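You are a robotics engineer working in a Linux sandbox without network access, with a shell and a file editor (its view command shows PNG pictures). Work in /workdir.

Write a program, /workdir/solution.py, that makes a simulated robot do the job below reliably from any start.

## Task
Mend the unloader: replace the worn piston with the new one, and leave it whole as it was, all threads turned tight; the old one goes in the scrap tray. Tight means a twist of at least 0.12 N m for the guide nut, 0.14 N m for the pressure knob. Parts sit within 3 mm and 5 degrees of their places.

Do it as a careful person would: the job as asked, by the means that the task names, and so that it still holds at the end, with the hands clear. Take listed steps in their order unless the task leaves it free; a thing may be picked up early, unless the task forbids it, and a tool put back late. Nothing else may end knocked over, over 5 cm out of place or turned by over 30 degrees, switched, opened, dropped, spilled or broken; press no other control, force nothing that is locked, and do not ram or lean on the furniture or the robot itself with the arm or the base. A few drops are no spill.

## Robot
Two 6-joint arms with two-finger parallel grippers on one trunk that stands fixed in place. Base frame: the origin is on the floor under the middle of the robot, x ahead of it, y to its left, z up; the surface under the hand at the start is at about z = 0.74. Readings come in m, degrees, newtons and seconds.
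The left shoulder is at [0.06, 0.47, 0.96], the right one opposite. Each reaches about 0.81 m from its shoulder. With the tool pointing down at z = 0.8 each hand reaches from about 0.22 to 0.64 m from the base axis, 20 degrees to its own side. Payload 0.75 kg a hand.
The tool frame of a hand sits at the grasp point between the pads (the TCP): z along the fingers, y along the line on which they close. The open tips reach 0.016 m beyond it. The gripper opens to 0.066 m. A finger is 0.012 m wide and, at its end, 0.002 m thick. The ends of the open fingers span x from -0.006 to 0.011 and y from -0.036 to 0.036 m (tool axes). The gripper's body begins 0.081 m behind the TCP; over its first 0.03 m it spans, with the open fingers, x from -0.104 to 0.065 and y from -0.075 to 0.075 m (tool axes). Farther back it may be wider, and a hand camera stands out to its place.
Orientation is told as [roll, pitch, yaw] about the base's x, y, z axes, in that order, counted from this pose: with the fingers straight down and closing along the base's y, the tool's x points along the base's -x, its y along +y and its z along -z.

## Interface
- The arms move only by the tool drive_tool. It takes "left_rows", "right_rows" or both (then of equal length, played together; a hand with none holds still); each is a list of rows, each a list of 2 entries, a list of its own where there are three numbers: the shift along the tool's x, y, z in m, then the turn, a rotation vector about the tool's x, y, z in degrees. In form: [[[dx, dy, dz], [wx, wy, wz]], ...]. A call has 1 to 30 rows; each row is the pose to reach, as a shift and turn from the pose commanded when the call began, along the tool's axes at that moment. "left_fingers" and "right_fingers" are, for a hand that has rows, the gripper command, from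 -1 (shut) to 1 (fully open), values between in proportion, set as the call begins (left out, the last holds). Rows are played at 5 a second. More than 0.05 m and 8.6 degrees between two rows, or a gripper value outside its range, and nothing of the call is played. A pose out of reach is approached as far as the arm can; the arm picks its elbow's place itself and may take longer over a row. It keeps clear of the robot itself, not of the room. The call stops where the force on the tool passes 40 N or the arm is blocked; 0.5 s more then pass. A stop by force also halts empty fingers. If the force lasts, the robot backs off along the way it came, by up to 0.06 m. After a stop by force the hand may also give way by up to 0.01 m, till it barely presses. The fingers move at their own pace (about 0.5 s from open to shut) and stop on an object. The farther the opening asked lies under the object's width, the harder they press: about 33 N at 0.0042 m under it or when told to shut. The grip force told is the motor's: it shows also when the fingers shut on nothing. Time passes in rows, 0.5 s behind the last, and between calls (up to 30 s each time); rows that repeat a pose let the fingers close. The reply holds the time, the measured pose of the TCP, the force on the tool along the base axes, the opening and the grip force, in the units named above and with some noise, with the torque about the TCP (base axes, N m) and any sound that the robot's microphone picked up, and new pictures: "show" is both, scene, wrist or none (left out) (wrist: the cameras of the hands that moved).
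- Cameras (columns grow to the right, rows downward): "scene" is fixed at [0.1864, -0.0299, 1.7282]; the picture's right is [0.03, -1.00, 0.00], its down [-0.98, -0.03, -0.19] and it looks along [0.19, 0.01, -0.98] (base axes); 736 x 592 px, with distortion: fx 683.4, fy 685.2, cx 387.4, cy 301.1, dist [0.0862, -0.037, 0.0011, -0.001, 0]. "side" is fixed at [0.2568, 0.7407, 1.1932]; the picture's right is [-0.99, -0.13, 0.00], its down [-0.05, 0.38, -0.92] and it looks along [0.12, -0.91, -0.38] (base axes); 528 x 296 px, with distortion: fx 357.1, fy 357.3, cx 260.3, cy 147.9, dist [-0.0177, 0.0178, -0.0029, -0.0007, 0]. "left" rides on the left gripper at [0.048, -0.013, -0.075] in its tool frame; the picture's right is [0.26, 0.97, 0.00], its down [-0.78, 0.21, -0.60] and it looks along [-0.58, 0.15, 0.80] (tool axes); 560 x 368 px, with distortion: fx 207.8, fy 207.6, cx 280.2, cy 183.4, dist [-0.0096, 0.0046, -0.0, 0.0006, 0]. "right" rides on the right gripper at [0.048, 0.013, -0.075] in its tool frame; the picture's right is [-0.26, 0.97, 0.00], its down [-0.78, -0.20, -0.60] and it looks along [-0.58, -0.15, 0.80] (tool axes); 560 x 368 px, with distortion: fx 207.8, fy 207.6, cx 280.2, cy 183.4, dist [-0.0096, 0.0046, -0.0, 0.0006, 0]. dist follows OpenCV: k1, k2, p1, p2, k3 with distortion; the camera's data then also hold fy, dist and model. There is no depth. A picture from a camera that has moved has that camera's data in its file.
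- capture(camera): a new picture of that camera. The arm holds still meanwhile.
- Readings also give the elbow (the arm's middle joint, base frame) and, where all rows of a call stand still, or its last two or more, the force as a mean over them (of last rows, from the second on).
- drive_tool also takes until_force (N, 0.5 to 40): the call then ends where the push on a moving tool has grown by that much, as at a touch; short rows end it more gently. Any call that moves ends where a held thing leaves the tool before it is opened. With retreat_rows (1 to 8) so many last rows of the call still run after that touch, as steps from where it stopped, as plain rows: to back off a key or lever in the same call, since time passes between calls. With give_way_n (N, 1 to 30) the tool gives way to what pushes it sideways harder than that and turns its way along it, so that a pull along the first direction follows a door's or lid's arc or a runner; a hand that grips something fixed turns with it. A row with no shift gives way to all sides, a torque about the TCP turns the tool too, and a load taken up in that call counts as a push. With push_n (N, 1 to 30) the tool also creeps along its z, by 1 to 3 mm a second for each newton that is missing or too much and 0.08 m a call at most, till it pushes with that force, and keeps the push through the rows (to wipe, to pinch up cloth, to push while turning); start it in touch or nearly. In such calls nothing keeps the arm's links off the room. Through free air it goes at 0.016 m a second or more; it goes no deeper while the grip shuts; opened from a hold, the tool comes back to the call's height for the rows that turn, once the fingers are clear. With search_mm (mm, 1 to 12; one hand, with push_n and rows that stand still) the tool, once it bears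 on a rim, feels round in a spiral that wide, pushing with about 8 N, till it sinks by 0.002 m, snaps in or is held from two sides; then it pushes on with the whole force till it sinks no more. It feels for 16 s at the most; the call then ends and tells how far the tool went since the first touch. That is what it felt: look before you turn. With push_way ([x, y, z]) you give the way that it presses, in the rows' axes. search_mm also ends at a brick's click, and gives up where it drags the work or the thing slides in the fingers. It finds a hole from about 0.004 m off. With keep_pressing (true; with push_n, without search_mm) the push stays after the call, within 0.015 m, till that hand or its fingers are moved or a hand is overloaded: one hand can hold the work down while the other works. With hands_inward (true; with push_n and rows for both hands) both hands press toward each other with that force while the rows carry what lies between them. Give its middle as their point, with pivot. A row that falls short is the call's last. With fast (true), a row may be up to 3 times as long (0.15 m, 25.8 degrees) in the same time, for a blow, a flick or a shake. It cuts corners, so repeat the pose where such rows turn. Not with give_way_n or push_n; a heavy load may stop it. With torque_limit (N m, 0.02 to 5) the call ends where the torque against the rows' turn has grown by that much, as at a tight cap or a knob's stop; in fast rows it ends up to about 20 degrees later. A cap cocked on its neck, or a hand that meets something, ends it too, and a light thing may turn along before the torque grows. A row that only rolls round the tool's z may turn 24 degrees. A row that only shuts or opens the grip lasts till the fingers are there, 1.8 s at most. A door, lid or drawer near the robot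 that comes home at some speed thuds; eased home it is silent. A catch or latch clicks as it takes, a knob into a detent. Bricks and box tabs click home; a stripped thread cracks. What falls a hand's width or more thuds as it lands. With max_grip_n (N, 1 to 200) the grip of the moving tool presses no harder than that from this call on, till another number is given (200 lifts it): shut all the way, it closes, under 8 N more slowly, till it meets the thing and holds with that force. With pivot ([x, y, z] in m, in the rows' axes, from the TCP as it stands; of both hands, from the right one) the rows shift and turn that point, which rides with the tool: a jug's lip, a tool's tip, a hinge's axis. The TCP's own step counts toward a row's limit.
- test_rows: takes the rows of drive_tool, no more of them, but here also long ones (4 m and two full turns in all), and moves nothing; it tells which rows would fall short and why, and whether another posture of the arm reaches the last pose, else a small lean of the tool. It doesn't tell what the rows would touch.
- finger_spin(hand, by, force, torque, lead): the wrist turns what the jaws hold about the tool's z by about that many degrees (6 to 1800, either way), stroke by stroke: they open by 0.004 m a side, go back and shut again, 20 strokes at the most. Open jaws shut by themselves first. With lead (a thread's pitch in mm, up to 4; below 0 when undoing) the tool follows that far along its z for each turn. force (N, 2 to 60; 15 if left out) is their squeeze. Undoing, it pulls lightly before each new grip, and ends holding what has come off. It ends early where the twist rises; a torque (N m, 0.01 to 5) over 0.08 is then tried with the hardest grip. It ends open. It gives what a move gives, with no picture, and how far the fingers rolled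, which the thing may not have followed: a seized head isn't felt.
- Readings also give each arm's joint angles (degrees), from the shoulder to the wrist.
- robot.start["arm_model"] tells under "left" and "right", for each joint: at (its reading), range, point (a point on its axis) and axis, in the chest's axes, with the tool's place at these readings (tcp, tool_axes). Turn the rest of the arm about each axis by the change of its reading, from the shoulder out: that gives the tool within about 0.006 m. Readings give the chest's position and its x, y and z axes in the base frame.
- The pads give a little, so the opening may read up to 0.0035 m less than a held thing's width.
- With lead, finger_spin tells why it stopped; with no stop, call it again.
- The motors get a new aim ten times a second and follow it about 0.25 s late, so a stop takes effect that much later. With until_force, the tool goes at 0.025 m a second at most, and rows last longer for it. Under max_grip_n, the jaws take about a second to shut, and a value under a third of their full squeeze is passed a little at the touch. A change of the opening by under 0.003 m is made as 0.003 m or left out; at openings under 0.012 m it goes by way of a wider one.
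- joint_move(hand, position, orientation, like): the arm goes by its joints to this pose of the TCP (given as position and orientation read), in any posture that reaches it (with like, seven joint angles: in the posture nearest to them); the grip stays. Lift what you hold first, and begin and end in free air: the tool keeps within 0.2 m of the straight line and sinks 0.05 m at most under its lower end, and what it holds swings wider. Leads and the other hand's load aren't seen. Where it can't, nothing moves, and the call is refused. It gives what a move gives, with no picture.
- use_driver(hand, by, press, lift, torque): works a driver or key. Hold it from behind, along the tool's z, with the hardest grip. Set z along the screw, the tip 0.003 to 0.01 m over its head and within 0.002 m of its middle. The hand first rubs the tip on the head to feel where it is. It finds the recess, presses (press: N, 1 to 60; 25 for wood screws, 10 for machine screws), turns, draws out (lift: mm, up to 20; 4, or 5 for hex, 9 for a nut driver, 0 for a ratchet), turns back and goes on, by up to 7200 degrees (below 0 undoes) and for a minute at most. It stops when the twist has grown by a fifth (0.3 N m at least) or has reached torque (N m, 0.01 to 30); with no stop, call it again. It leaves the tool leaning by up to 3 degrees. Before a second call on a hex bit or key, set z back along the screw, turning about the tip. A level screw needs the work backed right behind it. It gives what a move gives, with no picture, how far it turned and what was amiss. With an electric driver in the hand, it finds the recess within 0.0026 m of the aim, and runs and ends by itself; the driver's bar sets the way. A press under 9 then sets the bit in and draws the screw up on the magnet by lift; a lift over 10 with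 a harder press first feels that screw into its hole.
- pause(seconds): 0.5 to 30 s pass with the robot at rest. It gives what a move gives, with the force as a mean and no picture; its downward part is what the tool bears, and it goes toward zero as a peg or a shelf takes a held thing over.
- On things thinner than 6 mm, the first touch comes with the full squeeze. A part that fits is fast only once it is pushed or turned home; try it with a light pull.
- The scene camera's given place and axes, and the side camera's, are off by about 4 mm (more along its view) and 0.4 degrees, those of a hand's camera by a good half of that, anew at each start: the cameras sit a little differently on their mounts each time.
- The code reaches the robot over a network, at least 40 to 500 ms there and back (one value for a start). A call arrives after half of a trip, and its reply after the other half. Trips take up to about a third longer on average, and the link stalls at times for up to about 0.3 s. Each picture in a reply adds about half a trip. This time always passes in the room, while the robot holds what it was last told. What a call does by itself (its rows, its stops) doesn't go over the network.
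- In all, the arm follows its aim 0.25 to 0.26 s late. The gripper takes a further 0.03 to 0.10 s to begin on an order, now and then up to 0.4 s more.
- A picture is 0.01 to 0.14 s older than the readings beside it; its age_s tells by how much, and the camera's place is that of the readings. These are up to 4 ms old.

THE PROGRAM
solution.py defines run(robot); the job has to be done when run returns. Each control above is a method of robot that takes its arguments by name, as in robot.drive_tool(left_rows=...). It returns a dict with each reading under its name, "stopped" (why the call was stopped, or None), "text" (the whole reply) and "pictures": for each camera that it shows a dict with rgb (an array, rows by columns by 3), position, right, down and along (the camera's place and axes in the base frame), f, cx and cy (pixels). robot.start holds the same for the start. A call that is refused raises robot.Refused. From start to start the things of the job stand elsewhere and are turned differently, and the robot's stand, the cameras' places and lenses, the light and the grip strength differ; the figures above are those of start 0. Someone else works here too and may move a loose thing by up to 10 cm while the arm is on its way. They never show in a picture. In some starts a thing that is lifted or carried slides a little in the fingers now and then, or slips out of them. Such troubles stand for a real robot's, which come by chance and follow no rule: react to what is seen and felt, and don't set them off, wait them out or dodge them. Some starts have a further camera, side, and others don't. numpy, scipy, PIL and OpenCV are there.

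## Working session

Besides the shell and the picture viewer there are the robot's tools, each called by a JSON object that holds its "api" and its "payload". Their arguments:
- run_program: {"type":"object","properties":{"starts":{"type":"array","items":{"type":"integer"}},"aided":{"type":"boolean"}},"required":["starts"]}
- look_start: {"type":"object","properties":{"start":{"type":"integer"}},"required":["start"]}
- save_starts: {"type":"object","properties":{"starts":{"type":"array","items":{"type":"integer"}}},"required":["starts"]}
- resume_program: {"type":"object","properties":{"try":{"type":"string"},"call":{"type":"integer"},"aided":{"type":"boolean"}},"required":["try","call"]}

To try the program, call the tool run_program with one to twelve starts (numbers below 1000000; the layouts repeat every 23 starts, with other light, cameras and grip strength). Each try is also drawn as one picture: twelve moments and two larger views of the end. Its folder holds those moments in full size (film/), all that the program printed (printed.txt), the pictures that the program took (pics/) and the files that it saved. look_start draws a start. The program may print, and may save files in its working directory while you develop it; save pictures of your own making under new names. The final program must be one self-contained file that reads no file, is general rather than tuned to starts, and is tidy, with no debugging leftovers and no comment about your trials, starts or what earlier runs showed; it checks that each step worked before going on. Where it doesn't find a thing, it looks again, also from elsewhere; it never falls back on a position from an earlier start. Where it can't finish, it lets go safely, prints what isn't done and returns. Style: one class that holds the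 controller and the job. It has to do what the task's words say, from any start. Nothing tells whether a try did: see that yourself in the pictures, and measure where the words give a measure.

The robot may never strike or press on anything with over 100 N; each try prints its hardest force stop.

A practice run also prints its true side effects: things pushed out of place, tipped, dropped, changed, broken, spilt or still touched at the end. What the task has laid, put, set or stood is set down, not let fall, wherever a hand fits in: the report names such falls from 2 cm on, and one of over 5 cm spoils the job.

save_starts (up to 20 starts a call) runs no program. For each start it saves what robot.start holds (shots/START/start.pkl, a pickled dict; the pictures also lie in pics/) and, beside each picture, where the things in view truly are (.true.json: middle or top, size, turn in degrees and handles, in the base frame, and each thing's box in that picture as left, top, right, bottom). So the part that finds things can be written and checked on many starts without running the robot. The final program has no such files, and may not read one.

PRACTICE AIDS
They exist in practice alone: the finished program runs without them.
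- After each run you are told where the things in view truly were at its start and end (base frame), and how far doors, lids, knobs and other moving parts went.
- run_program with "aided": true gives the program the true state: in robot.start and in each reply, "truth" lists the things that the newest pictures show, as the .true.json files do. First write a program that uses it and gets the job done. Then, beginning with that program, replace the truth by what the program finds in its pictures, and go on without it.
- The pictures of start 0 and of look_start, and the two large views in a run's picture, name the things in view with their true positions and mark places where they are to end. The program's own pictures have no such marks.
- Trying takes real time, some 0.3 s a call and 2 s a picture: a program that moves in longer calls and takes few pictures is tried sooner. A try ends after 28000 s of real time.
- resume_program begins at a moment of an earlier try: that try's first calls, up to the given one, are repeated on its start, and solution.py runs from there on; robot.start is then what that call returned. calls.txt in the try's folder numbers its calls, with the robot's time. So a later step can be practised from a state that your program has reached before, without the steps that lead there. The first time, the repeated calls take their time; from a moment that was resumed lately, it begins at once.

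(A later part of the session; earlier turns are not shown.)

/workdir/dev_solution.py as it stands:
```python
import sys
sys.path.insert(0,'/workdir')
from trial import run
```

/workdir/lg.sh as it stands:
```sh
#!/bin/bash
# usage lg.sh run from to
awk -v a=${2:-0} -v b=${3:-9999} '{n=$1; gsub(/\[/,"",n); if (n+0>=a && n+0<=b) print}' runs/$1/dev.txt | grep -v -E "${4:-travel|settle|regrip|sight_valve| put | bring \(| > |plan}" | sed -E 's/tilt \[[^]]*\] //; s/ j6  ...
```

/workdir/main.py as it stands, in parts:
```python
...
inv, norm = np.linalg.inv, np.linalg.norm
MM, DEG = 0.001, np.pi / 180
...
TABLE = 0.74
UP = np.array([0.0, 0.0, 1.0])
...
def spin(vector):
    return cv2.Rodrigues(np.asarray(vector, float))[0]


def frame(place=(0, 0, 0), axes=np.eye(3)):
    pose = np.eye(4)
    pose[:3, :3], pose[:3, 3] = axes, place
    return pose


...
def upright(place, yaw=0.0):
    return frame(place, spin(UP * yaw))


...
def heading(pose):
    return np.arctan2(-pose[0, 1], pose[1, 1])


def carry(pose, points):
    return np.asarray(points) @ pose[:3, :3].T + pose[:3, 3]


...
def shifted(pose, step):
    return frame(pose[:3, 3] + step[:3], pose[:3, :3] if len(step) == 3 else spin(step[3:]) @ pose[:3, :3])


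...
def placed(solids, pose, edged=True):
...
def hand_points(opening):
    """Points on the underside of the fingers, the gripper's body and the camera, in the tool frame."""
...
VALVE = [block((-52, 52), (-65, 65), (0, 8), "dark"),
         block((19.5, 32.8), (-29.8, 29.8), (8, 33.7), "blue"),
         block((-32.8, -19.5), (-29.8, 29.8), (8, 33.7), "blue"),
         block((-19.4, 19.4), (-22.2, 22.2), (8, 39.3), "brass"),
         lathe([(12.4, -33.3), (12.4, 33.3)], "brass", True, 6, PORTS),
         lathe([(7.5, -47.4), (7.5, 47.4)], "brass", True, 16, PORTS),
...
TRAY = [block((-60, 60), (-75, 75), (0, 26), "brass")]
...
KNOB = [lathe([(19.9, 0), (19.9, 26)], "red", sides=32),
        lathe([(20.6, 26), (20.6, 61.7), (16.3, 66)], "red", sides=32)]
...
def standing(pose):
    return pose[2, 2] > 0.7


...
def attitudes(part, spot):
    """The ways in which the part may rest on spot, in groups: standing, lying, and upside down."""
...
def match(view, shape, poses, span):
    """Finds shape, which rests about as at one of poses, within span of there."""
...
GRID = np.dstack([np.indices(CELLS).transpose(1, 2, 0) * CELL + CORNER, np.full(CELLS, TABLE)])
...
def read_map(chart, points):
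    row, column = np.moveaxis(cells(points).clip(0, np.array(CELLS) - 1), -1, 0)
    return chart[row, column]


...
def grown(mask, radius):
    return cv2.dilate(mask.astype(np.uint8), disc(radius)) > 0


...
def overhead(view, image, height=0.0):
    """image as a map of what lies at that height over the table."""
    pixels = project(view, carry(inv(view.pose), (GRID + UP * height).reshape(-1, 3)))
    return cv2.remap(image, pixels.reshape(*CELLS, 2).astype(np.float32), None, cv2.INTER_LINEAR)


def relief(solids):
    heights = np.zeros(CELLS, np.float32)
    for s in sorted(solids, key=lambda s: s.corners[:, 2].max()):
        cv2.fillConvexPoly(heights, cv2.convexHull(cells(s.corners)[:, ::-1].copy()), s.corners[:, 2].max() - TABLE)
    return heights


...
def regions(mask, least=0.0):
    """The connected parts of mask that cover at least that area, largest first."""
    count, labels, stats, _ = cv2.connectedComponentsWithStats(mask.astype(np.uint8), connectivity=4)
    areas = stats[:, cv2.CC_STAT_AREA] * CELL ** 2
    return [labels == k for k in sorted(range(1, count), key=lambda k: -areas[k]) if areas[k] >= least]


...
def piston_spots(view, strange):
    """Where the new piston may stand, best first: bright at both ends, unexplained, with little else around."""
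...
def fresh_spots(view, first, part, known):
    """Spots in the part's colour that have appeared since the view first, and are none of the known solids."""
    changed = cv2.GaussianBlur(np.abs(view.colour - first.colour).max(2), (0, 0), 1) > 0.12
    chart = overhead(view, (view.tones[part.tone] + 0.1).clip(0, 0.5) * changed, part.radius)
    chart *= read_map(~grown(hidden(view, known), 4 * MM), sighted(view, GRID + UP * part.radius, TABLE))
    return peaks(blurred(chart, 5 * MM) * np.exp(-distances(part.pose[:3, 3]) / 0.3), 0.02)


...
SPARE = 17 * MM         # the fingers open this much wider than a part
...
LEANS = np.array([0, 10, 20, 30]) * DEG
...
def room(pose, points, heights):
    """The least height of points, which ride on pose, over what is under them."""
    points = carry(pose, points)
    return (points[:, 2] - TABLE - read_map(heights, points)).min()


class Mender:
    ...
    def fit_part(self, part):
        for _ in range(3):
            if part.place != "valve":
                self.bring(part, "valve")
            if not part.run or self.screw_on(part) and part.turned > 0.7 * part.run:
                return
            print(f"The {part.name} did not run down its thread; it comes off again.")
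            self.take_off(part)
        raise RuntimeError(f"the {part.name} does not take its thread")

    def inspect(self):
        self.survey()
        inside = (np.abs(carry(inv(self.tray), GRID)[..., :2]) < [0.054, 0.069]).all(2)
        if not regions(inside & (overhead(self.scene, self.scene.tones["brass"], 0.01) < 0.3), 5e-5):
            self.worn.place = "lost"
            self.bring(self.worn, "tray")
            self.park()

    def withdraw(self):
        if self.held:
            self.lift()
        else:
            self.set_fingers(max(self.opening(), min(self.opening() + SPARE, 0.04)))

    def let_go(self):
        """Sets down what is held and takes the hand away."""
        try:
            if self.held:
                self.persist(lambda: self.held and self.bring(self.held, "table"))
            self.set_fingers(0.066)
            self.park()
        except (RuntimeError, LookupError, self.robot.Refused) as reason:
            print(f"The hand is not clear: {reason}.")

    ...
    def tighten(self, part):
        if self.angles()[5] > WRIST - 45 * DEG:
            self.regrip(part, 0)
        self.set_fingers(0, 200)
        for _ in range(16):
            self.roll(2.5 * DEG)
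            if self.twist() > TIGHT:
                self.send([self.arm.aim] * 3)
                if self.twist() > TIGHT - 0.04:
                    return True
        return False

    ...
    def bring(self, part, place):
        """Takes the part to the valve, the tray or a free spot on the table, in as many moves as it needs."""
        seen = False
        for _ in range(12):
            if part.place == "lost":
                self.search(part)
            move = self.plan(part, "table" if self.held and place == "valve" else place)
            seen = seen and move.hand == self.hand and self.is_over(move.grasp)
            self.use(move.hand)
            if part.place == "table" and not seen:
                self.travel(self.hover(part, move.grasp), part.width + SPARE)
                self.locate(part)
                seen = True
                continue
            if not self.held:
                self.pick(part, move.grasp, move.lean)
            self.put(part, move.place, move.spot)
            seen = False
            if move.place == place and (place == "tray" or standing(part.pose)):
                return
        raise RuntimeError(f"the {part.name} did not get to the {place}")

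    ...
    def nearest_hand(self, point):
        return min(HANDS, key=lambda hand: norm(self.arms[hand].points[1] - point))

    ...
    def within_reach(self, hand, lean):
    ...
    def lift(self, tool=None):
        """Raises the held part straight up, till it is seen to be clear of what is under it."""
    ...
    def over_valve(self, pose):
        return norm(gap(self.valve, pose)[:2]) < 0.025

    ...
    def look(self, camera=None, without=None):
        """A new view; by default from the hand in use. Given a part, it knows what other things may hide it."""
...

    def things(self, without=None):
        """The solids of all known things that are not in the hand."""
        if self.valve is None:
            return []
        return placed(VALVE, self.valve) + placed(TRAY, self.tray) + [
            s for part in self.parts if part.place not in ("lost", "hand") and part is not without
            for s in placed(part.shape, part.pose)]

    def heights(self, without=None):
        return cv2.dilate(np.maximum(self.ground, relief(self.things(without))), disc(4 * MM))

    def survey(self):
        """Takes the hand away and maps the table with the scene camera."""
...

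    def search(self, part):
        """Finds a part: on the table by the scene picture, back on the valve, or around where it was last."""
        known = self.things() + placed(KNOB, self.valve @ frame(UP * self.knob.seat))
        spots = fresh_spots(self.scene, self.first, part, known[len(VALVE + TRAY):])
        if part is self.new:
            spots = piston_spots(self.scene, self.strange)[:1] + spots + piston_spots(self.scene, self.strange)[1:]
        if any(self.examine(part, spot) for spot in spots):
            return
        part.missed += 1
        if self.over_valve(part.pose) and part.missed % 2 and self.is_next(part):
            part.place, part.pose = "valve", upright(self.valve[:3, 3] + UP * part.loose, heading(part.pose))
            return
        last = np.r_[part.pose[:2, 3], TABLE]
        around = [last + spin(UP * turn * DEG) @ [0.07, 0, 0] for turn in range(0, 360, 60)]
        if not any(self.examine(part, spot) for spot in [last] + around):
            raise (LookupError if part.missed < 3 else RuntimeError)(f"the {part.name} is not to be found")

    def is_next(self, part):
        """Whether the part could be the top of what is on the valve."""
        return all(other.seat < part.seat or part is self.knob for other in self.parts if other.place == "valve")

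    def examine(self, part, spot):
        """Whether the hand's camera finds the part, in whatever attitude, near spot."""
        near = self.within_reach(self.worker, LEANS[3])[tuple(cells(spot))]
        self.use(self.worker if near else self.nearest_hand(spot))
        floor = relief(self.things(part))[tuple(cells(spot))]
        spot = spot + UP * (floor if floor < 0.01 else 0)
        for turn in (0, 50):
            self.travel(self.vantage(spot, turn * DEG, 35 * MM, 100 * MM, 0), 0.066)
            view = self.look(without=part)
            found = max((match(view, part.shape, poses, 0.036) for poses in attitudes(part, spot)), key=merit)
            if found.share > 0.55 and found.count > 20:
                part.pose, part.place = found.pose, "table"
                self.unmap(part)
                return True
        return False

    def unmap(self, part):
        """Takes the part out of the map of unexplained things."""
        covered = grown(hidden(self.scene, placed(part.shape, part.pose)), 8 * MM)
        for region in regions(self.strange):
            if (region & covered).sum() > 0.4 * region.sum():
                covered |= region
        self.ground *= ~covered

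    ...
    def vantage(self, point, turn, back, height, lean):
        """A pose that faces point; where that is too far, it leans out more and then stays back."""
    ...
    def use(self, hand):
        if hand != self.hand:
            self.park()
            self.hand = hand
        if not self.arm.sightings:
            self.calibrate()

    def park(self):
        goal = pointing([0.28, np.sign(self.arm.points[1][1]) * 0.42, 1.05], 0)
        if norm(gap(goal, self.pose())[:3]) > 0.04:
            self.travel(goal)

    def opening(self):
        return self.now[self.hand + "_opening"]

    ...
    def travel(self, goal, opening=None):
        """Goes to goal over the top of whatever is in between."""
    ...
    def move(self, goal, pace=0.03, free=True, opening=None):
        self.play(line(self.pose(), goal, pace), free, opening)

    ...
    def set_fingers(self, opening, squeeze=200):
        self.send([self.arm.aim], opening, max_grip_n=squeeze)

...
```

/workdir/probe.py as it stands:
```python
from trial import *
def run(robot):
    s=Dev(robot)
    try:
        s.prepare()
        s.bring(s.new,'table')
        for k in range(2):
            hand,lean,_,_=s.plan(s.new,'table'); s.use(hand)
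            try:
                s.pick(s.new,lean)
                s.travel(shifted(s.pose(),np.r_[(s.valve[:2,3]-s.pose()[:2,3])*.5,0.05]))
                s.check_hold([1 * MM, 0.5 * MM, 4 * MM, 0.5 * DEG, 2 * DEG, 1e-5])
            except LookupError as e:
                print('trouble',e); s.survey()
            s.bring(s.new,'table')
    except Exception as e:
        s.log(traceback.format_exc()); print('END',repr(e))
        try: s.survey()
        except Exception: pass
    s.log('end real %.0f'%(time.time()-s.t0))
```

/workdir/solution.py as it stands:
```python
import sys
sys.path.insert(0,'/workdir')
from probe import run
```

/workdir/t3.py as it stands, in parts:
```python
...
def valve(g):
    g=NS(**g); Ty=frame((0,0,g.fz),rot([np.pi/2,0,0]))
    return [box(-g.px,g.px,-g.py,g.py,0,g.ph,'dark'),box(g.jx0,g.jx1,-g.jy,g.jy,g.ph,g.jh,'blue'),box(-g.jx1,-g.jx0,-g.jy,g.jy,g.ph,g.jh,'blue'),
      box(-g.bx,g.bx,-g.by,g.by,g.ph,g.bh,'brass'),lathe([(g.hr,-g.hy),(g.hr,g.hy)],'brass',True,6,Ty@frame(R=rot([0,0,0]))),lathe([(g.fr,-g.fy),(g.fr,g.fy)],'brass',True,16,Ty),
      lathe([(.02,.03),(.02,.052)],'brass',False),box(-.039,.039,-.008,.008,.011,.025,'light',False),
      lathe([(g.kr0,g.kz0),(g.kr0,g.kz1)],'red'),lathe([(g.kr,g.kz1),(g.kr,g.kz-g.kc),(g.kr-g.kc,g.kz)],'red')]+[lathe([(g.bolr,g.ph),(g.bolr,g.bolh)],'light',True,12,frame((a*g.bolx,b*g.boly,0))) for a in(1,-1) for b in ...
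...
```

```bash
cd /workdir && cat > ed.py <<'E'
class F:
    def __init__(s,p='main.py'): s.p=p; s.s=open(p).read()
    def rep(s,old,new):
        assert s.s.count(old)>=1,old
        s.s=s.s.replace(old,new)
    def between(s,a,b,new):
        i=s.s.index(a); j=s.s.index(b,i); s.s=s.s[:i]+new+s.s[j:]
    def save(s): open(s.p,'w').write(s.s)
E
python - <<'E'
from ed import F
f=F()
f.between('''    def search(self, part):''','''    def unmap(''','''    def search(self, part):
        """Finds a part: by the scene picture, or back on the valve, or all round where it was last."""
        if part is self.worn and self.tray_is_filled():
            part.place = "tray"
            return
        known = self.part_solids() + placed(KNOB, self.valve @ frame(UP * self.knob.seat))
        spots = fresh_spots(self.scene, self.first, part, known)
        if part is self.new:
            likely = piston_spots(self.scene, self.strange)
            spots = likely[:1] + spots + likely[1:]
        if any(self.examine(part, spot) for spot in spots):
            return
        part.missed += 1
        if self.over_valve(part.pose) and self.knob.place != "valve" and part.missed % 2:
            part.place, part.pose = "valve", upright(self.valve[:3, 3] + UP * part.loose, heading(part.pose))
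            return
        around = [np.r_[part.pose[:2, 3], TABLE] + spin(UP * 2 * np.pi * k / count) @ [radius, 0, 0]
                  for radius, count in ((0, 1), (0.06, 6), (0.12, 12)) for k in range(count)]
        if not any(self.examine(part, spot) for spot in around if read_map(grown(self.bare, 0.03), spot)):
            raise (LookupError if part.missed < 3 else RuntimeError)(f"the {part.name} is not to be found")

    def tray_is_filled(self):
        inside = (np.abs(carry(inv(self.tray), GRID)[..., :2]) < [0.05, 0.065]).all(2)
        return bool(regions(inside & (overhead(self.scene, self.scene.tones["brass"], 0.01) < 0.3), 5e-5))

    def examine(self, part, spot):
        """Whether the hand's camera finds the part, in whatever attitude, near spot."""
        self.use(self.worker if read_map(self.within_reach(self.worker, LEANS[3]), spot) else self.nearest_hand(spot))
        floor = read_map(relief(self.things(part)), spot)
        spot = spot + UP * (floor if floor < 0.01 else 0)
        for turn in (0, 50):
            pose = self.vantage(spot, turn * DEG, 35 * MM, 100 * MM, 0)
            self.travel(shifted(pose, UP * max(0.012 - room(pose, hand_points(0.066), self.heights()), 0)), 0.066)
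            view = self.look(without=part)
            found = max((match(view, part.shape, poses, 0.036) for poses in attitudes(part, spot)), key=merit)
            if found.share > 0.55 and found.count > 20:
                part.pose, part.place = found.pose, "table"
                self.unmap(part)
                return True
        return False

''')
f.between('''    def things(self''','''    def heights(''','''    def part_solids(self, without=None):
        return [s for part in self.parts if part.place in ("valve", "table") and part is not without
                for s in placed(part.shape, part.pose)]

    def things(self, without=None):
        """The solids of all known things that are not in the hand. What is in the tray may shift, so the
        tray counts as filled to the top of it."""
        if self.valve is None:
            return []
        scrap = placed(self.worn.shape, self.worn.pose) if self.worn.place == "tray" else []
        return placed(VALVE, self.valve) + placed(TRAY, self.tray) + scrap + self.part_solids(without)

''')
f.between('''    def part_solids(self''','''    def heights(''','''    def part_solids(self, without=None):
        return [s for part in self.parts if part.place not in ("lost", "hand") and part is not without
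                for s in placed(part.shape, part.pose)]

    def things(self, without=None):
        """The solids of all known things that are not in the hand."""
        if self.valve is None:
            return []
        return placed(VALVE, self.valve) + placed(TRAY, self.tray) + self.part_solids(without)

''')
f.rep('''            part.place = "tray"
            return''','''            part.place, part.pose = "tray", self.tray
            return''')
f.between('''    def inspect(self):''','''    def let_go(''','''    def inspect(self):
        self.survey()
        if not self.tray_is_filled():
            self.worn.place = "lost"
            self.bring(self.worn, "tray")
            self.park()

    def withdraw(self):
        if self.held:
            self.lift()
        elif self.now[self.hand + "_grip_force"] > 3:
            self.set_fingers(self.opening() + SPARE)

''')
f.rep('''            if part.place != "valve":
                self.bring(part, "valve")''','''            if not part.turned:
                self.bring(part, "valve")''')
f.rep('''        for _ in range(12):
            if part.place == "lost":
                self.search(part)
''','''        for _ in range(16):
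            if part.place == "lost":
                self.search(part)
            if part.place == "tray":
                return
''')
f.rep('''            if move.place == place and (place == "tray" or standing(part.pose)):''','''            if move.place == place and standing(part.pose):''')
f.rep('''(view.tones[part.tone] + 0.1).clip(0, 0.5) * changed''','''view.tones[part.tone].clip(0, 0.5) * changed''')
f.save()
E
python -c "import trial"; cp dev_solution.py solution.py
```

```text
(no output)
```

{"api": "run_program", "payload": {"starts": [3,5], "aided": true}}

```text
start 3: the program ran to its end; ended at 646 s after 341 calls; force stops 0; side effects: none; picture: runs/023_start3/film.png
truly, at the start (base frame, m): new piston middle [0.276, -0.168, 0.772], turned 15.0 degrees; pressure knob middle [0.44, -0.02, 0.825], turned -90.0 degrees; scrap tray top [0.375, 0.133, 0.744], turned -98.0 degrees; scrap tray middle [0.375, 0.133, 0.753], turned -98.0 degrees; piston collar middle [0.38, -0.185, 0.747], turned -90.0 degrees; brush strip middle [0.41, -0.362, 0.758], turned 0.0 degrees; leaflet middle [0.638, -0.08, 0.873], turned -93.0 degrees; brush strip middle [0.41, -0.412, 0.758], turned 0.0 degrees; brush strip middle [0.41, -0.462, 0.758], turned 0.0 degrees
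truly, at the end (base frame, m): new piston middle [0.44, -0.02, 0.812], turned 10.0 degrees; valve spring middle [0.496, -0.095, 0.75], turned -53.0 degrees; pressure knob middle [0.44, -0.02, 0.825], turned 80.0 degrees; worn piston middle [0.357, 0.103, 0.776], turned -79.0 degrees; scrap tray top [0.375, 0.133, 0.744], turned -98.0 degrees; brush strip middle [0.41, -0.412, 0.758], turned 0.0 degrees; brush strip middle [0.41, -0.462, 0.758], turned 0.0 degrees; brush strip middle [0.41, -0.362, 0.758], turned 0.0 degrees; brush strip middle [0.41, -0.512, 0.758], turned 0.0 degrees; piston collar middle [0.38, -0.185, 0.747], turned -90.0 degrees; scrap tray middle [0.375, 0.133, 0.753], turned -98.0 degrees
Trouble: the worn piston is not where it was.
The unloader is mended.

start 5: the program ran to its end; ended at 625 s after 356 calls; force stops 0; side effects: none; picture: runs/023_start5/film.png
truly, at the start (base frame, m): new piston middle [0.303, -0.115, 0.772], turned 38.0 degrees; pressure knob middle [0.44, 0.03, 0.825], turned -90.0 degrees; scrap tray top [0.402, 0.218, 0.744], turned -119.0 degrees; scrap tray middle [0.402, 0.218, 0.753], turned -119.0 degrees; piston collar middle [0.38, -0.135, 0.747], turned -90.0 degrees; brush strip middle [0.41, -0.312, 0.758], turned 0.0 degrees; brush strip middle [0.41, -0.362, 0.758], turned 0.0 degrees
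truly, at the end (base frame, m): new piston middle [0.44, 0.03, 0.812], turned 58.0 degrees; pressure knob middle [0.44, 0.03, 0.825], turned 175.0 degrees; worn piston middle [0.402, 0.219, 0.776], turned -75.0 degrees; scrap tray top [0.402, 0.218, 0.744], turned -119.0 degrees; brush strip middle [0.41, -0.412, 0.758], turned 0.0 degrees; brush strip middle [0.41, -0.462, 0.758], turned 0.0 degrees; brush strip middle [0.41, -0.362, 0.758], turned 0.0 degrees; brush strip middle [0.41, -0.312, 0.758], turned 0.0 degrees; scrap tray middle [0.402, 0.218, 0.753], turned -119.0 degrees; piston collar middle [0.38, -0.135, 0.747], turned -90.0 degrees
The unloader is mended.
```

```bash
cd /workdir; ./lg.sh 023_start3 14 9999 "travel|settle|regrip|sight_valve| bring \(| > |fit_part|take_off|unscrew|screw_on" 170
```

```text
[15 39s] examine (12) = True est [-164.9 -146.5 -0. ] yaw -0 tilt 0.0 true [-164. -148.] yaw 15.0 tilt 0 z [ 0. 64.]
[15 39s] search (12) est [-164.9 -146.5 -0. ] yaw -0 tilt 0.0 true [-164. -148.] yaw 15.0 tilt 0 z [ 0. 64.]
[51 114s] plan (0) = right lean 10>10 yaw 50 table [318. -26. 740.] tcp [-0.1 0.3 82. ] yaw 49 open 56.2/0N Fz -2
[57 124s] check_hold (1) = fit n106 0.83 x[ 0.4 -0.6 -0.7 -0. 0.3 0. ] est [ -1.4 -2.3 114.5] yaw 49 tilt 0.7 true [-2. -2.] yaw 104.0 tilt 1 z [115. 181.]
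[57 124s] lift (2) tcp [ -3. -3.2 138.3] yaw 49 open 39.9/33N Fz -2
[57 124s] pick (6) tcp [ -3. -3.2 138.3] yaw 49 open 39.9/33N Fz -2
[61 132s] check_hold (1) = fit n116 0.89 x[-0. -0.1 0.1 0.1 0.3 0. ] est [-125.6 -6.4 46.7] yaw 60 tilt 0.3 true [-126. -7.] yaw 115.0 tilt 0 z [ 47. 113.]
[63 136s] sink (1) = 0.0007 tcp [-126.8 -7. 24.3] yaw 60 open 39.9/33N Fz -1
[64 137s] put (7) tcp [-126.9 -7.2 24.3] yaw 60 open 56.6/0N Fz 1
[64 137s] plan (0) = right lean 10>10 yaw 50 table [ 468. -148. 740.] tcp [-126.9 -7.2 24.3] yaw 60 open 56.6/0N Fz 1
[73 154s] check_hold (1) = fit n41 0.89 x[-0.1 -0. -0.6 -0. 1. -0. ] est [ 0.4 1.1 108. ] yaw 50 tilt 4.7 true [0. 0.] yaw -86.0 tilt 0 z [108. 141.]
[73 154s] lift (2) tcp [ -2. -1.6 129. ] yaw 50 open 19.8/12N Fz -1
[73 154s] pick (9) tcp [ -2. -1.6 129. ] yaw 50 open 19.8/12N Fz -1
[77 160s] check_hold (1) = fit n42 0.91 x[ 0.4 -0.1 -0.3 -0. 0. -0. ] est [ 25.7 -125.1 45.9] yaw 38 tilt 0.2 true [ 26. -125.] yaw -97.0 tilt 5 z [45. 79.]
[79 165s] sink (1) = 0.0007 tcp [ 23.6 -127.9 22.2] yaw 38 open 19.8/13N Fz 0
[80 166s] put (7) tcp [ 23.6 -127.9 22.2] yaw 38 open 36.9/0N Fz 1
[107 225s] plan (0) = right lean 10>10 yaw 33 table [ 330. -110. 740.] tcp [-0.2 -0.6 86.7] yaw 93 open 40.3/0N Fz -1
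[115 238s] check_hold (1) = fit n49 0.94 x[-0.1 -0.6 0.8 0. -0.1 -0. ] est [ 0.2 -0.3 114.1] yaw 33 tilt 0.1 true [0. 0.] yaw 62.0 tilt 0 z [114. 131.]
[115 238s] lift (2) tcp [ -0.9 -0.3 136.9] yaw 33 open 23.2/33N Fz -1
[115 238s] pick (8) tcp [ -0.9 -0.3 136.9] yaw 33 open 23.2/33N Fz -1
[118 243s] check_hold (1) = fit n49 0.91 x[-0.2 -0.2 0.5 0. -0. -0. ] est [-111.4 -88. 48.2] yaw 53 tilt 0.5 true [-112. -88.] yaw 83.0 tilt 0 z [46. 64.]
[121 249s] sink (2) = 0.0018 tcp [-111.7 -86.4 24.1] yaw 53 open 23.2/32N Fz 7
[122 251s] put (7) tcp [-112. -86.2 24.1] yaw 53 open 40.3/0N Fz -0
[122 251s] plan (0) = right lean 20>20 yaw 50 tray [362. 102. 744.] tcp [-112. -86.2 24.1] yaw 53 open 40.3/0N Fz -0
[129 263s] check_hold (1) = fit n40 0.51 x[-0.6 -0.3 1.2 0.1 -0.2 0. ] est [-5.3 -6.1 70.7] yaw 50 tilt 6.0 true [-1. 0.] yaw -91.0 tilt 0 z [ 70. 134.]
[129 263s] lift (2) tcp [ -2. -1.7 116.3] yaw 50 open 8.7/33N Fz -1
[129 263s] pick (7) tcp [ -2. -1.7 116.3] yaw 50 open 8.7/33N Fz -1
[133 269s] check_hold (1) = fit n61 0.98 x[ 1.4 -0.4 -0.6 -0.1 -2.1 -0. ] est [-74.3 130.5 49. ] yaw 62 tilt 8.2 true [-78. 127.] yaw -78.0 tilt 6 z [ 48. 114.]
[134 269s] check_tray (1) tcp [-78.8 124. 94.3] yaw 62 open 8.7/34N Fz 1
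[136 275s] sink (1) = -0.0003 tcp [-83.6 121.4 49.6] yaw 62 open 8.7/33N Fz -1
[137 276s] put (8) tcp [-82.6 120.8 50.4] yaw 62 open 25.5/0N Fz 0
[137 276s] plan (0) = right lean 10>10 yaw 54 valve [443.2 -21.1 780. ] tcp [-82.6 120.8 50.4] yaw 62 open 25.5/0N Fz 0
[140 282s] locate (1) est [-164.3 -146.5 -0. ] yaw -0 tilt 0.0 true [-164. -148.] yaw 15.0 tilt 0 z [ 0. 64.]
[140 282s] plan (0) = right lean 10>10 yaw 54 valve [443.2 -21.1 780. ] tcp [-165.6 -147.1 97.6] yaw 54 open 25.5/0N Fz -1
[144 287s] check_hold (1) = fit n47 0.67 x[ 0.4 -0.7 -0.1 -0. -0. -0. ] est [-163.8 -146.3 -0.1] yaw 54 tilt 0.1 true [-164. -148.] yaw 15.0 tilt 0 z [ 0. 64.]
[146 290s] check_hold (1) = fit n44 0.62 x[ 0.2 -0.1 -0.3 -0.1 -0.1 0. ] est [-164. -148.1 27.6] yaw 54 tilt 0.4 true [-165. -149.] yaw 15.0 tilt 1 z [28. 92.]
[146 290s] lift (2) tcp [-166.2 -149.6 74.2] yaw 54 open 8.7/33N Fz -0
[146 290s] pick (6) tcp [-166.2 -149.6 74.2] yaw 54 open 8.7/33N Fz -0
[149 296s] check_hold (1) = fit n56 0.82 x[ 0.2 -0.2 -0.2 -0.1 -0. 0. ] est [ 1.1 -2.5 73.7] yaw 49 tilt 0.5 true [-1. -3.] yaw 10.0 tilt 1 z [ 75. 140.]
[157 311s] sink (4) = -0.0018 tcp [-0.8 -1.1 84.9] yaw 49 open 8.7/34N Fz -0
[158 312s] put (12) tcp [-1.6 -1.1 84.9] yaw 49 open 25.8/0N Fz -0
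[158 312s] plan (0) = right lean 10>10 yaw 53 valve [443.2 -21.1 805. ] tcp [-1.6 -1.1 84.9] yaw 49 open 25.8/0N Fz -0
[162 318s] locate (1) est [-110.5 -84.8 0. ] yaw 51 tilt 0.0 true [-111. -86.] yaw 83.0 tilt 0 z [ 0. 17.]
[162 318s] plan (0) = right lean 10>10 yaw 51 valve [443.2 -21.1 805. ] tcp [-110.8 -86.5 49.5] yaw 53 open 40.7/0N Fz 1
[166 323s] check_hold (1) = fit n47 0.92 x[ 0.8 -0.5 0.2 0. -0. 0. ] est [-109.8 -84.3 0.2] yaw 51 tilt 0.1 true [-110. -85.] yaw 83.0 tilt 0 z [ 0. 17.]
[168 326s] check_hold (1) = fit n51 0.98 x[-0.4 -0.1 0.7 0. -0.2 -0. ] est [-110.3 -84.8 28.8] yaw 51 tilt 0.1 true [-111. -85.] yaw 83.0 tilt 0 z [28. 45.]
[168 326s] lift (2) tcp [-111.7 -85.7 51.4] yaw 51 open 23.2/33N Fz -2
[168 326s] pick (6) tcp [-111.7 -85.7 51.4] yaw 51 open 23.2/33N Fz -2
[171 332s] check_hold (1) = fit n50 1.00 x[-0.1 0. 0.1 0. -0.1 -0. ] est [ -2.3 0.9 115.5] yaw 50 tilt 0.6 true [-3. 1.] yaw 81.0 tilt 1 z [115. 133.]
[181 349s] sink (4) = 0.0002 tcp [-0.6 -1.2 87.7] yaw 49 open 23.2/32N Fz 8
[182 351s] put (14) tcp [-0.6 -1.4 87.8] yaw 49 open 40.3/0N Fz -1
[208 404s] >> drive_tool stopped in row 9 (right hand): the torque grew by the amount asked; the commanded pose is now the measured one
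[218 416s] tighten (10) = True tcp [ 1.5 0. 83.4] yaw -12 open 23.2/32N Fz 2
[219 416s] >> drive_tool right hand out of reach, approached as far as the arm can: row 1 (row 1: the arm is stretched; short by 0.0 m and 3.0 degrees)
[220 419s] plan (0) = right lean 10>10 yaw 38 valve [443.2 -21.1 819. ] tcp [ 1.2 -0.2 81.5] yaw 48 open 40.3/0N Fz -2
[225 428s] locate (1) est [ 24.3 -127.3 0. ] yaw 38 tilt 0.0 true [ 25. -127.] yaw -97.0 tilt 0 z [ 0. 32.]
[225 428s] plan (0) = right lean 10>10 yaw 38 valve [443.2 -21.1 819. ] tcp [ 24.5 -127.3 62.8] yaw 38 open 37.2/0N Fz -0
[228 432s] check_hold (1) = fit n29 0.66 x[ 0.2 -0.3 -0.1 0. -0. -0. ] est [ 24.6 -127.5 -0.1] yaw 38 tilt 0.1 true [ 25. -127.] yaw -97.0 tilt 0 z [ 0. 32.]
[230 435s] check_hold (1) = fit n44 0.94 x[ 1.2 -0.1 -1. -0. -0.1 0. ] est [ 25.3 -127.4 24.6] yaw 38 tilt 0.2 true [ 24. -128.] yaw -97.0 tilt 0 z [25. 58.]
[230 435s] lift (2) tcp [ 22.9 -128.7 47.8] yaw 38 open 20.1/13N Fz -1
[230 435s] pick (5) tcp [ 22.9 -128.7 47.8] yaw 38 open 20.1/13N Fz -1
[233 441s] check_hold (1) = fit n41 0.76 x[-2.7 -0.4 1.9 0. 0.4 0. ] est [ 3.3 -12.6 99.5] yaw 49 tilt 18.9 true [ 5. -10.] yaw -83.0 tilt 19 z [ 99. 139.]
[243 459s] sink (4) = -0.0027 tcp [ -5.5 -6. 116.7] yaw 49 open 20.1/13N Fz 0
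[244 460s] put (14) tcp [ -5. -6.2 116.8] yaw 49 open 36.9/0N Fz 1
[244 460s] plan (0) = right lean 10>10 yaw 60 valve [443.2 -21.1 798. ] tcp [ -5. -6.2 116.8] yaw 49 open 36.9/0N Fz 1
[246 462s] locate (1) est [-126. -4.8 0. ] yaw 60 tilt 0.0 true [-126. -6.] yaw 115.0 tilt 0 z [ 0. 66.]
[246 462s] plan (0) = right lean 10>10 yaw 60 valve [443.2 -21.1 798. ] tcp [-124.1 -8.7 97.5] yaw 60 open 57.0/0N Fz 0
[251 470s] check_hold (1) = fit n104 0.81 x[-0.4 -0.8 -0.9 0. -0. 0. ] est [-125.8 -5.4 -0.9] yaw 60 tilt 0.0 true [-126. -5.] yaw 115.0 tilt 0 z [ 0. 66.]
[253 473s] check_hold (1) = fit n109 0.84 x[-0. -0.1 0.4 0.2 -0.2 -0. ] est [-125.6 -6.9 28.3] yaw 60 tilt 0.1 true [-127. -7.] yaw 114.0 tilt 0 z [29. 95.]
[253 473s] lift (2) tcp [-127.2 -7.7 51.3] yaw 60 open 39.5/32N Fz -2
[253 473s] pick (7) tcp [-127.2 -7.7 51.3] yaw 60 open 39.5/32N Fz -2
[256 479s] check_hold (1) = fit n83 0.55 x[-4.9 1.4 2.5 -0. -5.2 -0. ] est [-28.4 4.7 87.3] yaw 51 tilt 13.5 true [-23. 11.] yaw 100.0 tilt 16 z [ 80. 158.]
[267 499s] sink (5) = -0.0001 tcp [ -1.7 -2.3 116.9] yaw 50 open 38.8/33N Fz 9
[268 501s] put (15) tcp [ -1.7 -2.5 117.1] yaw 50 open 56.6/0N Fz -0
[297 566s] >> drive_tool stopped in row 8 (right hand): the torque grew by the amount asked; the commanded pose is now the measured one
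[308 580s] tighten (11) = True tcp [ 0.7 0.8 73.1] yaw 64 open 38.8/32N Fz 4
[309 580s] >> drive_tool right hand out of reach, approached as far as the arm can: row 1 (row 1: the arm is stretched; short by 0.0 m and 4.0 degrees)
[313 590s] survey tray [-62.7 153.5] true [-65. 153.] ya worn[-84. 121.] yaw -78.0 tilt 0 z [ 4. 68.]
[315 596s] examine (2) = True est [-82.8 123.5 -0. ] yaw -0 tilt 0.0 true [-84. 121.] yaw -78.0 tilt 0 z [ 4. 68.]
[315 596s] search (2) est [-82.8 123.5 -0. ] yaw -0 tilt 0.0 true [-84. 121.] yaw -78.0 tilt 0 z [ 4. 68.]
[315 596s] plan (0) = right lean 20>20 yaw 62 tray [362. 102. 744.] tcp [-92.1 91.8 90.8] yaw 62 open 65.7/0N Fz 1
[317 599s] !! locate LookupError('the worn piston is not where it was') tcp [-82.9 119.5 89.5] yaw 62 open 25.8/0N Fz -1
[317 599s] !! bring LookupError('the worn piston is not where it was') tcp [-82.9 119.5 89.5] yaw 62 open 25.8/0N Fz -1
[317 599s] !! inspect LookupError('the worn piston is not where it was') tcp [-82.9 119.5 89.5] yaw 62 open 25.8/0N Fz -1
[319 606s] survey tray [-62.7 153.6] true [-65. 153.] ya worn[-84. 121.] yaw -78.0 tilt 0 z [ 4. 68.]
[320 606s] survey tray [-62.6 153.6] true [-65. 153.] ya worn[-84. 121.] yaw -78.0 tilt 0 z [ 4. 68.]
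[322 612s] examine (2) = True est [-82.7 123.6 -0. ] yaw 0 tilt 0.0 true [-84. 121.] yaw -78.0 tilt 0 z [ 4. 68.]
[322 612s] search (2) est [-82.7 123.6 -0. ] yaw 0 tilt 0.0 true [-84. 121.] yaw -78.0 tilt 0 z [ 4. 68.]
[322 612s] plan (0) = right lean 20>20 yaw 62 tray [362. 102. 744.] tcp [-90.5 91.7 93.8] yaw 62 open 65.7/0N Fz -1
[324 615s] locate (1) est [-82.5 123.6 -0. ] yaw 0 tilt 0.0 true [-84. 121.] yaw -78.0 tilt 0 z [ 4. 68.]
[324 615s] plan (0) = right lean 20>20 yaw 62 tray [362. 102. 744.] tcp [-83.5 120.3 92.7] yaw 62 open 25.8/0N Fz -1
[331 626s] check_hold (1) = fit n22 0.96 x[ 2.2 -1.3 0.2 0. 0. 0. ] est [-79.5 124.5 0.3] yaw 62 tilt 0.2 true [-84. 121.] yaw -78.0 tilt 0 z [ 4. 68.]
[333 629s] check_hold (1) = fit n63 0.90 x[-1.9 0.2 0.5 0.2 0.4 -0. ] est [-80.2 123.4 27.6] yaw 62 tilt 0.3 true [-84. 121.] yaw -78.0 tilt 0 z [29. 94.]
[333 629s] lift (2) tcp [-82.8 121.3 72. ] yaw 62 open 8.7/33N Fz -1
[333 629s] pick (9) tcp [-82.8 121.3 72. ] yaw 62 open 8.7/33N Fz -1
[335 631s] check_hold (1) = fit n66 0.94 x[-0.5 0.2 0.3 0.3 -0.1 0. ] est [-81.9 121.3 44.5] yaw 62 tilt 0.4 true [-84. 119.] yaw -78.0 tilt 0 z [ 47. 111.]
[336 631s] check_tray (1) tcp [-84. 119.6 88.6] yaw 62 open 8.7/33N Fz -2
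[338 636s] sink (1) = -0.0010 tcp [-83.2 121.5 47.1] yaw 62 open 8.7/33N Fz -0
[339 637s] put (6) tcp [-82.5 122.7 47.1] yaw 62 open 25.5/0N Fz 0
[341 646s] inspect (22) tcp [-167.6 -401. 308.7] yaw -0 open 25.5/0N Fz -3
[341 646s] end real 630
```

```bash
cd /workdir && cat > solution.py <<'E'
import numpy as np
def run(robot):
    def see(tag,r):
        c=robot.capture(camera='right')
        for t in c['truth']:
            if 'spring' in t['name'] and 'centre' in t:
                print(tag,'t %.1f'%c['time'],'tcpz %.0f'%((c['right_position'][2]-.74)*1e3),'foot %.0f'%((t['foot_top_z'][0]-.74)*1e3),'rel %.0f'%((c['right_position'][2]-t['foot_top_z'][0])*1e3),'tilt',t['tilt'],'open %.1f'%(c['right_opening']*1e3),c['right_grip_force'],r['stopped'])
    see('0',dict(stopped=None))
    for k in range(9):
        r=robot.drive_tool(right_rows=[[[0.0017,0,-0.01],[0,0,0]]]); see(k,r)
E
```

```text
(no output)
```

{"api": "resume_program", "payload": {"try": "023_start3", "call": 230, "aided": true}}

```text
start 3: the program crashed; ended at 436 s after 1 calls; force stops 0; side effects: ul spring is still touched; picture: runs/024_start3/film.png
truly, at the start (base frame, m): new piston middle [0.276, -0.168, 0.772], turned 15.0 degrees; pressure knob middle [0.44, -0.02, 0.825], turned -90.0 degrees; scrap tray top [0.375, 0.133, 0.744], turned -98.0 degrees; scrap tray middle [0.375, 0.133, 0.753], turned -98.0 degrees; piston collar middle [0.38, -0.185, 0.747], turned -90.0 degrees; brush strip middle [0.41, -0.362, 0.758], turned 0.0 degrees; leaflet middle [0.638, -0.08, 0.873], turned -93.0 degrees; brush strip middle [0.41, -0.412, 0.758], turned 0.0 degrees; brush strip middle [0.41, -0.462, 0.758], turned 0.0 degrees
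truly, at the end (base frame, m): new piston middle [0.44, -0.02, 0.812], turned 12.0 degrees; valve spring middle [0.464, -0.148, 0.782], turned -97.0 degrees; guide nut middle [0.44, -0.02, 0.811], turned 79.0 degrees; pressure knob middle [0.314, -0.026, 0.773], turned 115.0 degrees; worn piston middle [0.356, 0.101, 0.776], turned -78.0 degrees; scrap tray top [0.375, 0.133, 0.744], turned -98.0 degrees; piston collar middle [0.38, -0.185, 0.747], turned -90.0 degrees; leaflet middle [0.638, -0.08, 0.873], turned -93.0 degrees; brush strip middle [0.41, -0.362, 0.758], turned 0.0 degrees; brush strip middle [0.41, -0.412, 0.758], turned 0.0 degrees; scrap tray middle [0.375, 0.133, 0.753], turned -98.0 degrees; brush strip middle [0.41, -0.462, 0.758], turned 0.0 degrees; brush strip middle [0.41, -0.512, 0.758], turned 0.0 degrees
Traceback (most recent call last):
  File "solution.py", line 8, in run
    see('0',dict(stopped=None))
    ~~~^^^^^^^^^^^^^^^^^^^^^^^^
  File "solution.py", line 7, in see
    print(tag,'t %.1f'%c['time'],'tcpz %.0f'%((c['right_position'][2]-.74)*1e3),'foot %.0f'%((t['foot_top_z'][0]-.74)*1e3),'rel %.0f'%((c['right_position'][2]-t['foot_top_z'][0])*1e3),'tilt',t['tilt'],'open %.1f'%(c['right_opening']*1e3),c['right_grip_force'],r['stopped'])
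                       ~^^^^^^^^
KeyError: 'time'
```

```bash
cd /workdir; ./lg.sh 023_start3 230 233 "xxx" 170; ./lg.sh 023_start3 253 256 "xxx" 170; ./lg.sh 023_start5 14 9999 "travel|settle|regrip|sight_valve| bring \(| > |fit_part|take_off|unscrew|screw_on|plan|lift|pick|put" 150
```

```text
[230 435s] check_hold (1) = fit n44 0.94 x[ 1.2 -0.1 -1. -0. -0.1 0. ] est [ 25.3 -127.4 24.6] yaw 38 tilt 0.2 true [ 24. -128.] yaw -97.0 tilt 0 z [25. 58.]
[230 435s] lift (2) tcp [ 22.9 -128.7 47.8] yaw 38 open 20.1/13N Fz -1
[230 435s] pick (5) tcp [ 22.9 -128.7 47.8] yaw 38 open 20.1/13N Fz -1
[232 441s] travel (2) tcp [ 5.4 -8.8 140.7] yaw 49 open 20.1/12N Fz -2
[233 441s] check_hold (1) = fit n41 0.76 x[-2.7 -0.4 1.9 0. 0.4 0. ] est [ 3.3 -12.6 99.5] yaw 49 tilt 18.9 true [ 5. -10.] yaw -83.0 tilt 19 z [ 99. 139.]
[253 473s] check_hold (1) = fit n109 0.84 x[-0. -0.1 0.4 0.2 -0.2 -0. ] est [-125.6 -6.9 28.3] yaw 60 tilt 0.1 true [-127. -7.] yaw 114.0 tilt 0 z [29. 95.]
[253 473s] lift (2) tcp [-127.2 -7.7 51.3] yaw 60 open 39.5/32N Fz -2
[253 473s] pick (7) tcp [-127.2 -7.7 51.3] yaw 60 open 39.5/32N Fz -2
[255 479s] travel (2) tcp [-20.7 12.9 145.3] yaw 51 open 39.1/33N Fz -1
[256 479s] check_hold (1) = fit n83 0.55 x[-4.9 1.4 2.5 -0. -5.2 -0. ] est [-28.4 4.7 87.3] yaw 51 tilt 13.5 true [-23. 11.] yaw 100.0 tilt 16 z [ 80. 158.]
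[15 37s] examine (12) = True est [-137.3 -143.3 -0. ] yaw -0 tilt 0.0 true [-137. -145.] yaw 38.0 tilt 0 z [ 0. 64.]
[15 37s] search (12) est [-137.3 -143.3 -0. ] yaw -0 tilt 0.0 true [-137. -145.] yaw 38.0 tilt 0 z [ 0. 64.]
[60 122s] check_hold (1) = fit n101 0.81 x[-1.5 -0.4 -0.7 0.3 0.2 -0. ] est [ -2. 2.3 111.3] yaw -49 tilt 0.9 true [-1. 1.] yaw 115.0 tilt 1 z [112. 1
[62 125s] check_hold (1) = fit n95 0.76 x[-0.1 0.1 0.2 0.1 -0.1 -0. ] est [ -2.1 0.7 115.3] yaw -49 tilt 0.4 true [-1. 0.] yaw 115.0 tilt 0 z [115. 18
[66 132s] check_hold (1) = fit n114 0.90 x[-0.1 -0.1 0. 0.2 0.1 0. ] est [-126.1 -6.6 46.4] yaw -60 tilt 0.6 true [-125. -8.] yaw 104.0 tilt 0 z [ 47.
[68 136s] sink (1) = 0.0001 tcp [-126.1 -7.5 23.4] yaw -60 open 38.9/33N Fz -0
[79 153s] check_hold (1) = fit n38 0.79 x[-0.7 -0.2 -2.2 0. -0.1 0. ] est [ -1.6 0.5 104.3] yaw -49 tilt 0.2 true [-1. 0.] yaw -90.0 tilt 0 z [107. 13
[81 155s] check_hold (1) = fit n37 0.84 x[-0.1 0. 0.1 0. 0. 0. ] est [ -0. -1.4 112.8] yaw -49 tilt 0.4 true [ 1. -1.] yaw -90.0 tilt 0 z [115. 147.]
[84 159s] check_hold (1) = fit n41 0.87 x[ 0. 0.1 0.1 -0. -0. 0. ] est [-112.9 75.8 47.1] yaw -53 tilt 0.2 true [-113. 75.] yaw -94.0 tilt 0 z [49. 81
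[86 163s] sink (1) = -0.0017 tcp [-110.7 72.2 19.9] yaw -53 open 20.0/12N Fz 0
[120 228s] check_hold (1) = fit n36 0.86 x[-0.4 -0.4 -0.2 0. -0. -0. ] est [ -1.1 0. 109.6] yaw -66 tilt 0.2 true [0. 0.] yaw 23.0 tilt 0 z [110. 127.
[124 234s] check_hold (1) = fit n51 0.96 x[-0.4 -0.2 0.6 0. -0.1 -0. ] est [-175.3 -76.7 47. ] yaw -68 tilt 0.2 true [-174. -78.] yaw 21.0 tilt 0 z [4
[126 238s] sink (1) = -0.0002 tcp [-174.1 -78.9 22.3] yaw -68 open 22.9/32N Fz 5
[139 259s] check_hold (1) = fit n35 0.66 x[ 1.4 -0.2 -0.7 0.1 -1.6 -0. ] est [-5.4 6.2 70.2] yaw -49 tilt 4.8 true [-1. 2.] yaw -88.0 tilt 0 z [ 71. 1
[143 266s] check_hold (1) = fit n42 0.98 x[-0.1 -0.2 0.3 -0.1 0.5 0. ] est [-33.1 186.1 49.9] yaw -36 tilt 5.5 true [-35. 188.] yaw -75.0 tilt 5 z [ 4
[144 266s] check_tray (1) tcp [-35.6 188.5 92.9] yaw -36 open 8.5/33N Fz 0
[146 270s] sink (1) = 0.0001 tcp [-36.6 189. 47.2] yaw -36 open 8.5/33N Fz 1
[150 278s] locate (1) est [-137.3 -143.2 -0. ] yaw -0 tilt 0.0 true [-137. -145.] yaw 38.0 tilt 0 z [ 0. 64.]
[159 290s] check_hold (1) = fit n47 0.52 x[-0. -0.7 -0. 0. 0. 0. ] est [-137. -143.1 0. ] yaw -67 tilt 0.3 true [-136. -144.] yaw 38.0 tilt 1 z [ 0. 6
[161 292s] check_hold (1) = fit n53 0.59 x[-0.1 0. 0.1 -0.1 0. -0. ] est [-137.5 -142.1 28.5] yaw -67 tilt 0.3 true [-136. -143.] yaw 38.0 tilt 1 z [2
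[164 298s] check_hold (1) = fit n62 0.70 x[ 1.4 0.3 -2.2 -0.1 -0.5 -0. ] est [ 0.8 -1. 75. ] yaw -49 tilt 1.0 true [1. 0.] yaw 56.0 tilt 1 z [ 76. 140
[174 314s] sink (4) = 0.0010 tcp [-2.4 2.8 88.6] yaw -49 open 8.9/33N Fz 0
[179 322s] locate (1) est [-173.7 -78.8 -0. ] yaw -70 tilt 0.0 true [-174. -80.] yaw 21.0 tilt 0 z [ 0. 17.]
[185 330s] check_hold (1) = fit n51 0.96 x[ 0.4 -0.5 0.1 0. -0. 0. ] est [-173.4 -79.2 0.1] yaw -70 tilt 0.1 true [-173. -80.] yaw 20.0 tilt 1 z [ 1. 
[187 332s] check_hold (1) = fit n54 1.00 x[-0.2 -0. 0.6 -0. -0. 0. ] est [-173.1 -79.4 30.4] yaw -70 tilt 0.1 true [-173. -81.] yaw 20.0 tilt 1 z [31.
[190 338s] check_hold (1) = fit n43 0.98 x[-0.1 0. 0.2 -0. -0. 0. ] est [ -0.7 1.5 115.1] yaw -49 tilt 0.4 true [1. 2.] yaw 42.0 tilt 1 z [115. 132.]
[195 346s] sink (2) = 0.0392 tcp [ 2.5 -1.6 127.9] yaw -49 open 22.9/33N Fz 10
[206 363s] sink (4) = 0.0003 tcp [ 0.3 -0.8 88.9] yaw -49 open 22.9/33N Fz 3
[228 409s] >> drive_tool stopped in row 9 (left hand): the torque grew by the amount asked; the commanded pose is now the measured one
[236 420s] tighten (8) = True tcp [-0.3 0.9 86.2] yaw -112 open 22.9/32N Fz 1
[242 428s] locate (1) est [-110.5 72.5 -0. ] yaw -53 tilt 0.0 true [-111. 72.] yaw -95.0 tilt 0 z [ 0. 32.]
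[246 434s] check_hold (1) = fit n35 0.76 x[-0.8 -0.4 -0.2 0. -0. 0. ] est [-111.9 72.6 -0.2] yaw -53 tilt 0.0 true [-111. 72.] yaw -95.0 tilt 0 z [ 0.
[248 436s] check_hold (1) = fit n40 0.85 x[ 0.3 0.2 -0.8 0. -0.1 0. ] est [-110.9 71.4 25.2] yaw -53 tilt 0.1 true [-110. 71.] yaw -95.0 tilt 0 z [26.
[251 441s] check_hold (1) = fit n36 0.88 x[ 0.1 -0.2 -0.4 0.1 0. 0. ] est [ 0.1 -1.3 116.6] yaw -48 tilt 0.2 true [ 1. -1.] yaw -90.0 tilt 1 z [119. 1
[260 455s] sink (3) = -0.0008 tcp [ 0.8 -0.8 101.7] yaw -49 open 20.0/12N Fz 0
[264 461s] locate (1) est [-126.1 -7.4 -0. ] yaw -60 tilt 0.0 true [-126. -8.] yaw 104.0 tilt 0 z [ 0. 66.]
[271 470s] check_hold (1) = fit n108 0.86 x[-0.9 -0.5 -0.2 0. -0. -0. ] est [-126.8 -6.7 -0.2] yaw -60 tilt 0.1 true [-126. -8.] yaw 104.0 tilt 0 z [ 
[273 473s] check_hold (1) = fit n104 0.83 x[-0.1 -0. 0.1 0.2 0.1 -0. ] est [-128.1 -5.7 27.4] yaw -60 tilt 0.3 true [-127. -7.] yaw 105.0 tilt 0 z [28
[276 478s] check_hold (1) = fit n96 0.77 x[ 0.1 0.2 -0.3 0.2 0.1 0. ] est [ -1. -1.3 124.4] yaw -49 tilt 0.3 true [ 0. -2.] yaw 116.0 tilt 0 z [125. 1
[283 491s] sink (5) = -0.0008 tcp [ 0.3 -0.3 81.1] yaw -49 open 38.9/33N Fz 5
[323 577s] >> drive_tool stopped in row 6 (left hand): the torque grew by the amount asked; the commanded pose is now the measured one
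[332 587s] tighten (9) = True tcp [-1.1 0.6 75.2] yaw -19 open 38.9/32N Fz 0
[333 587s] >> drive_tool left hand out of reach, approached as far as the arm can: row 1 (row 1: the arm is stretched; short by 0.0 m and 3.0 degrees)
[337 597s] survey tray [-36.6 189.6] true [-38. 188.] ya worn[-37. 189.] yaw -75.0 tilt 0 z [ 4. 68.]
[339 601s] examine (2) = True est [-33.6 187.6 -0. ] yaw -0 tilt 0.0 true [-37. 189.] yaw -75.0 tilt 0 z [ 4. 68.]
[339 601s] search (2) est [-33.6 187.6 -0. ] yaw -0 tilt 0.0 true [-37. 189.] yaw -75.0 tilt 0 z [ 4. 68.]
[341 603s] locate (1) est [-35.1 188.4 -0. ] yaw 0 tilt 0.0 true [-37. 189.] yaw -75.0 tilt 0 z [ 4. 68.]
[346 609s] check_hold (1) = fit n19 1.00 x[ 0.7 0. 0. -0. 0. -0. ] est [-34.9 187.3 0. ] yaw -36 tilt 0.1 true [-38. 189.] yaw -75.0 tilt 0 z [ 4. 68.
[348 612s] check_hold (1) = fit n42 0.84 x[ 0.4 -0. 1.5 -0. -3.4 -0. ] est [-38.2 189.9 30.5] yaw -36 tilt 2.9 true [-39. 190.] yaw -75.0 tilt 0 z [33
[350 614s] check_hold (1) = fit n45 0.92 x[ 0.5 0. -1.5 -0. -0.8 -0. ] est [-36.7 189.4 47. ] yaw -36 tilt 0.8 true [-39. 191.] yaw -75.0 tilt 3 z [ 5
[351 614s] check_tray (1) tcp [-37.3 189.8 92.3] yaw -36 open 8.5/33N Fz -1
[353 618s] sink (1) = 0.0003 tcp [-37.3 188.4 49.6] yaw -36 open 8.5/33N Fz -0
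[356 625s] inspect (22) tcp [-166.5 390.2 311.5] yaw -0 open 25.5/0N Fz -1
[356 625s] end real 612
```

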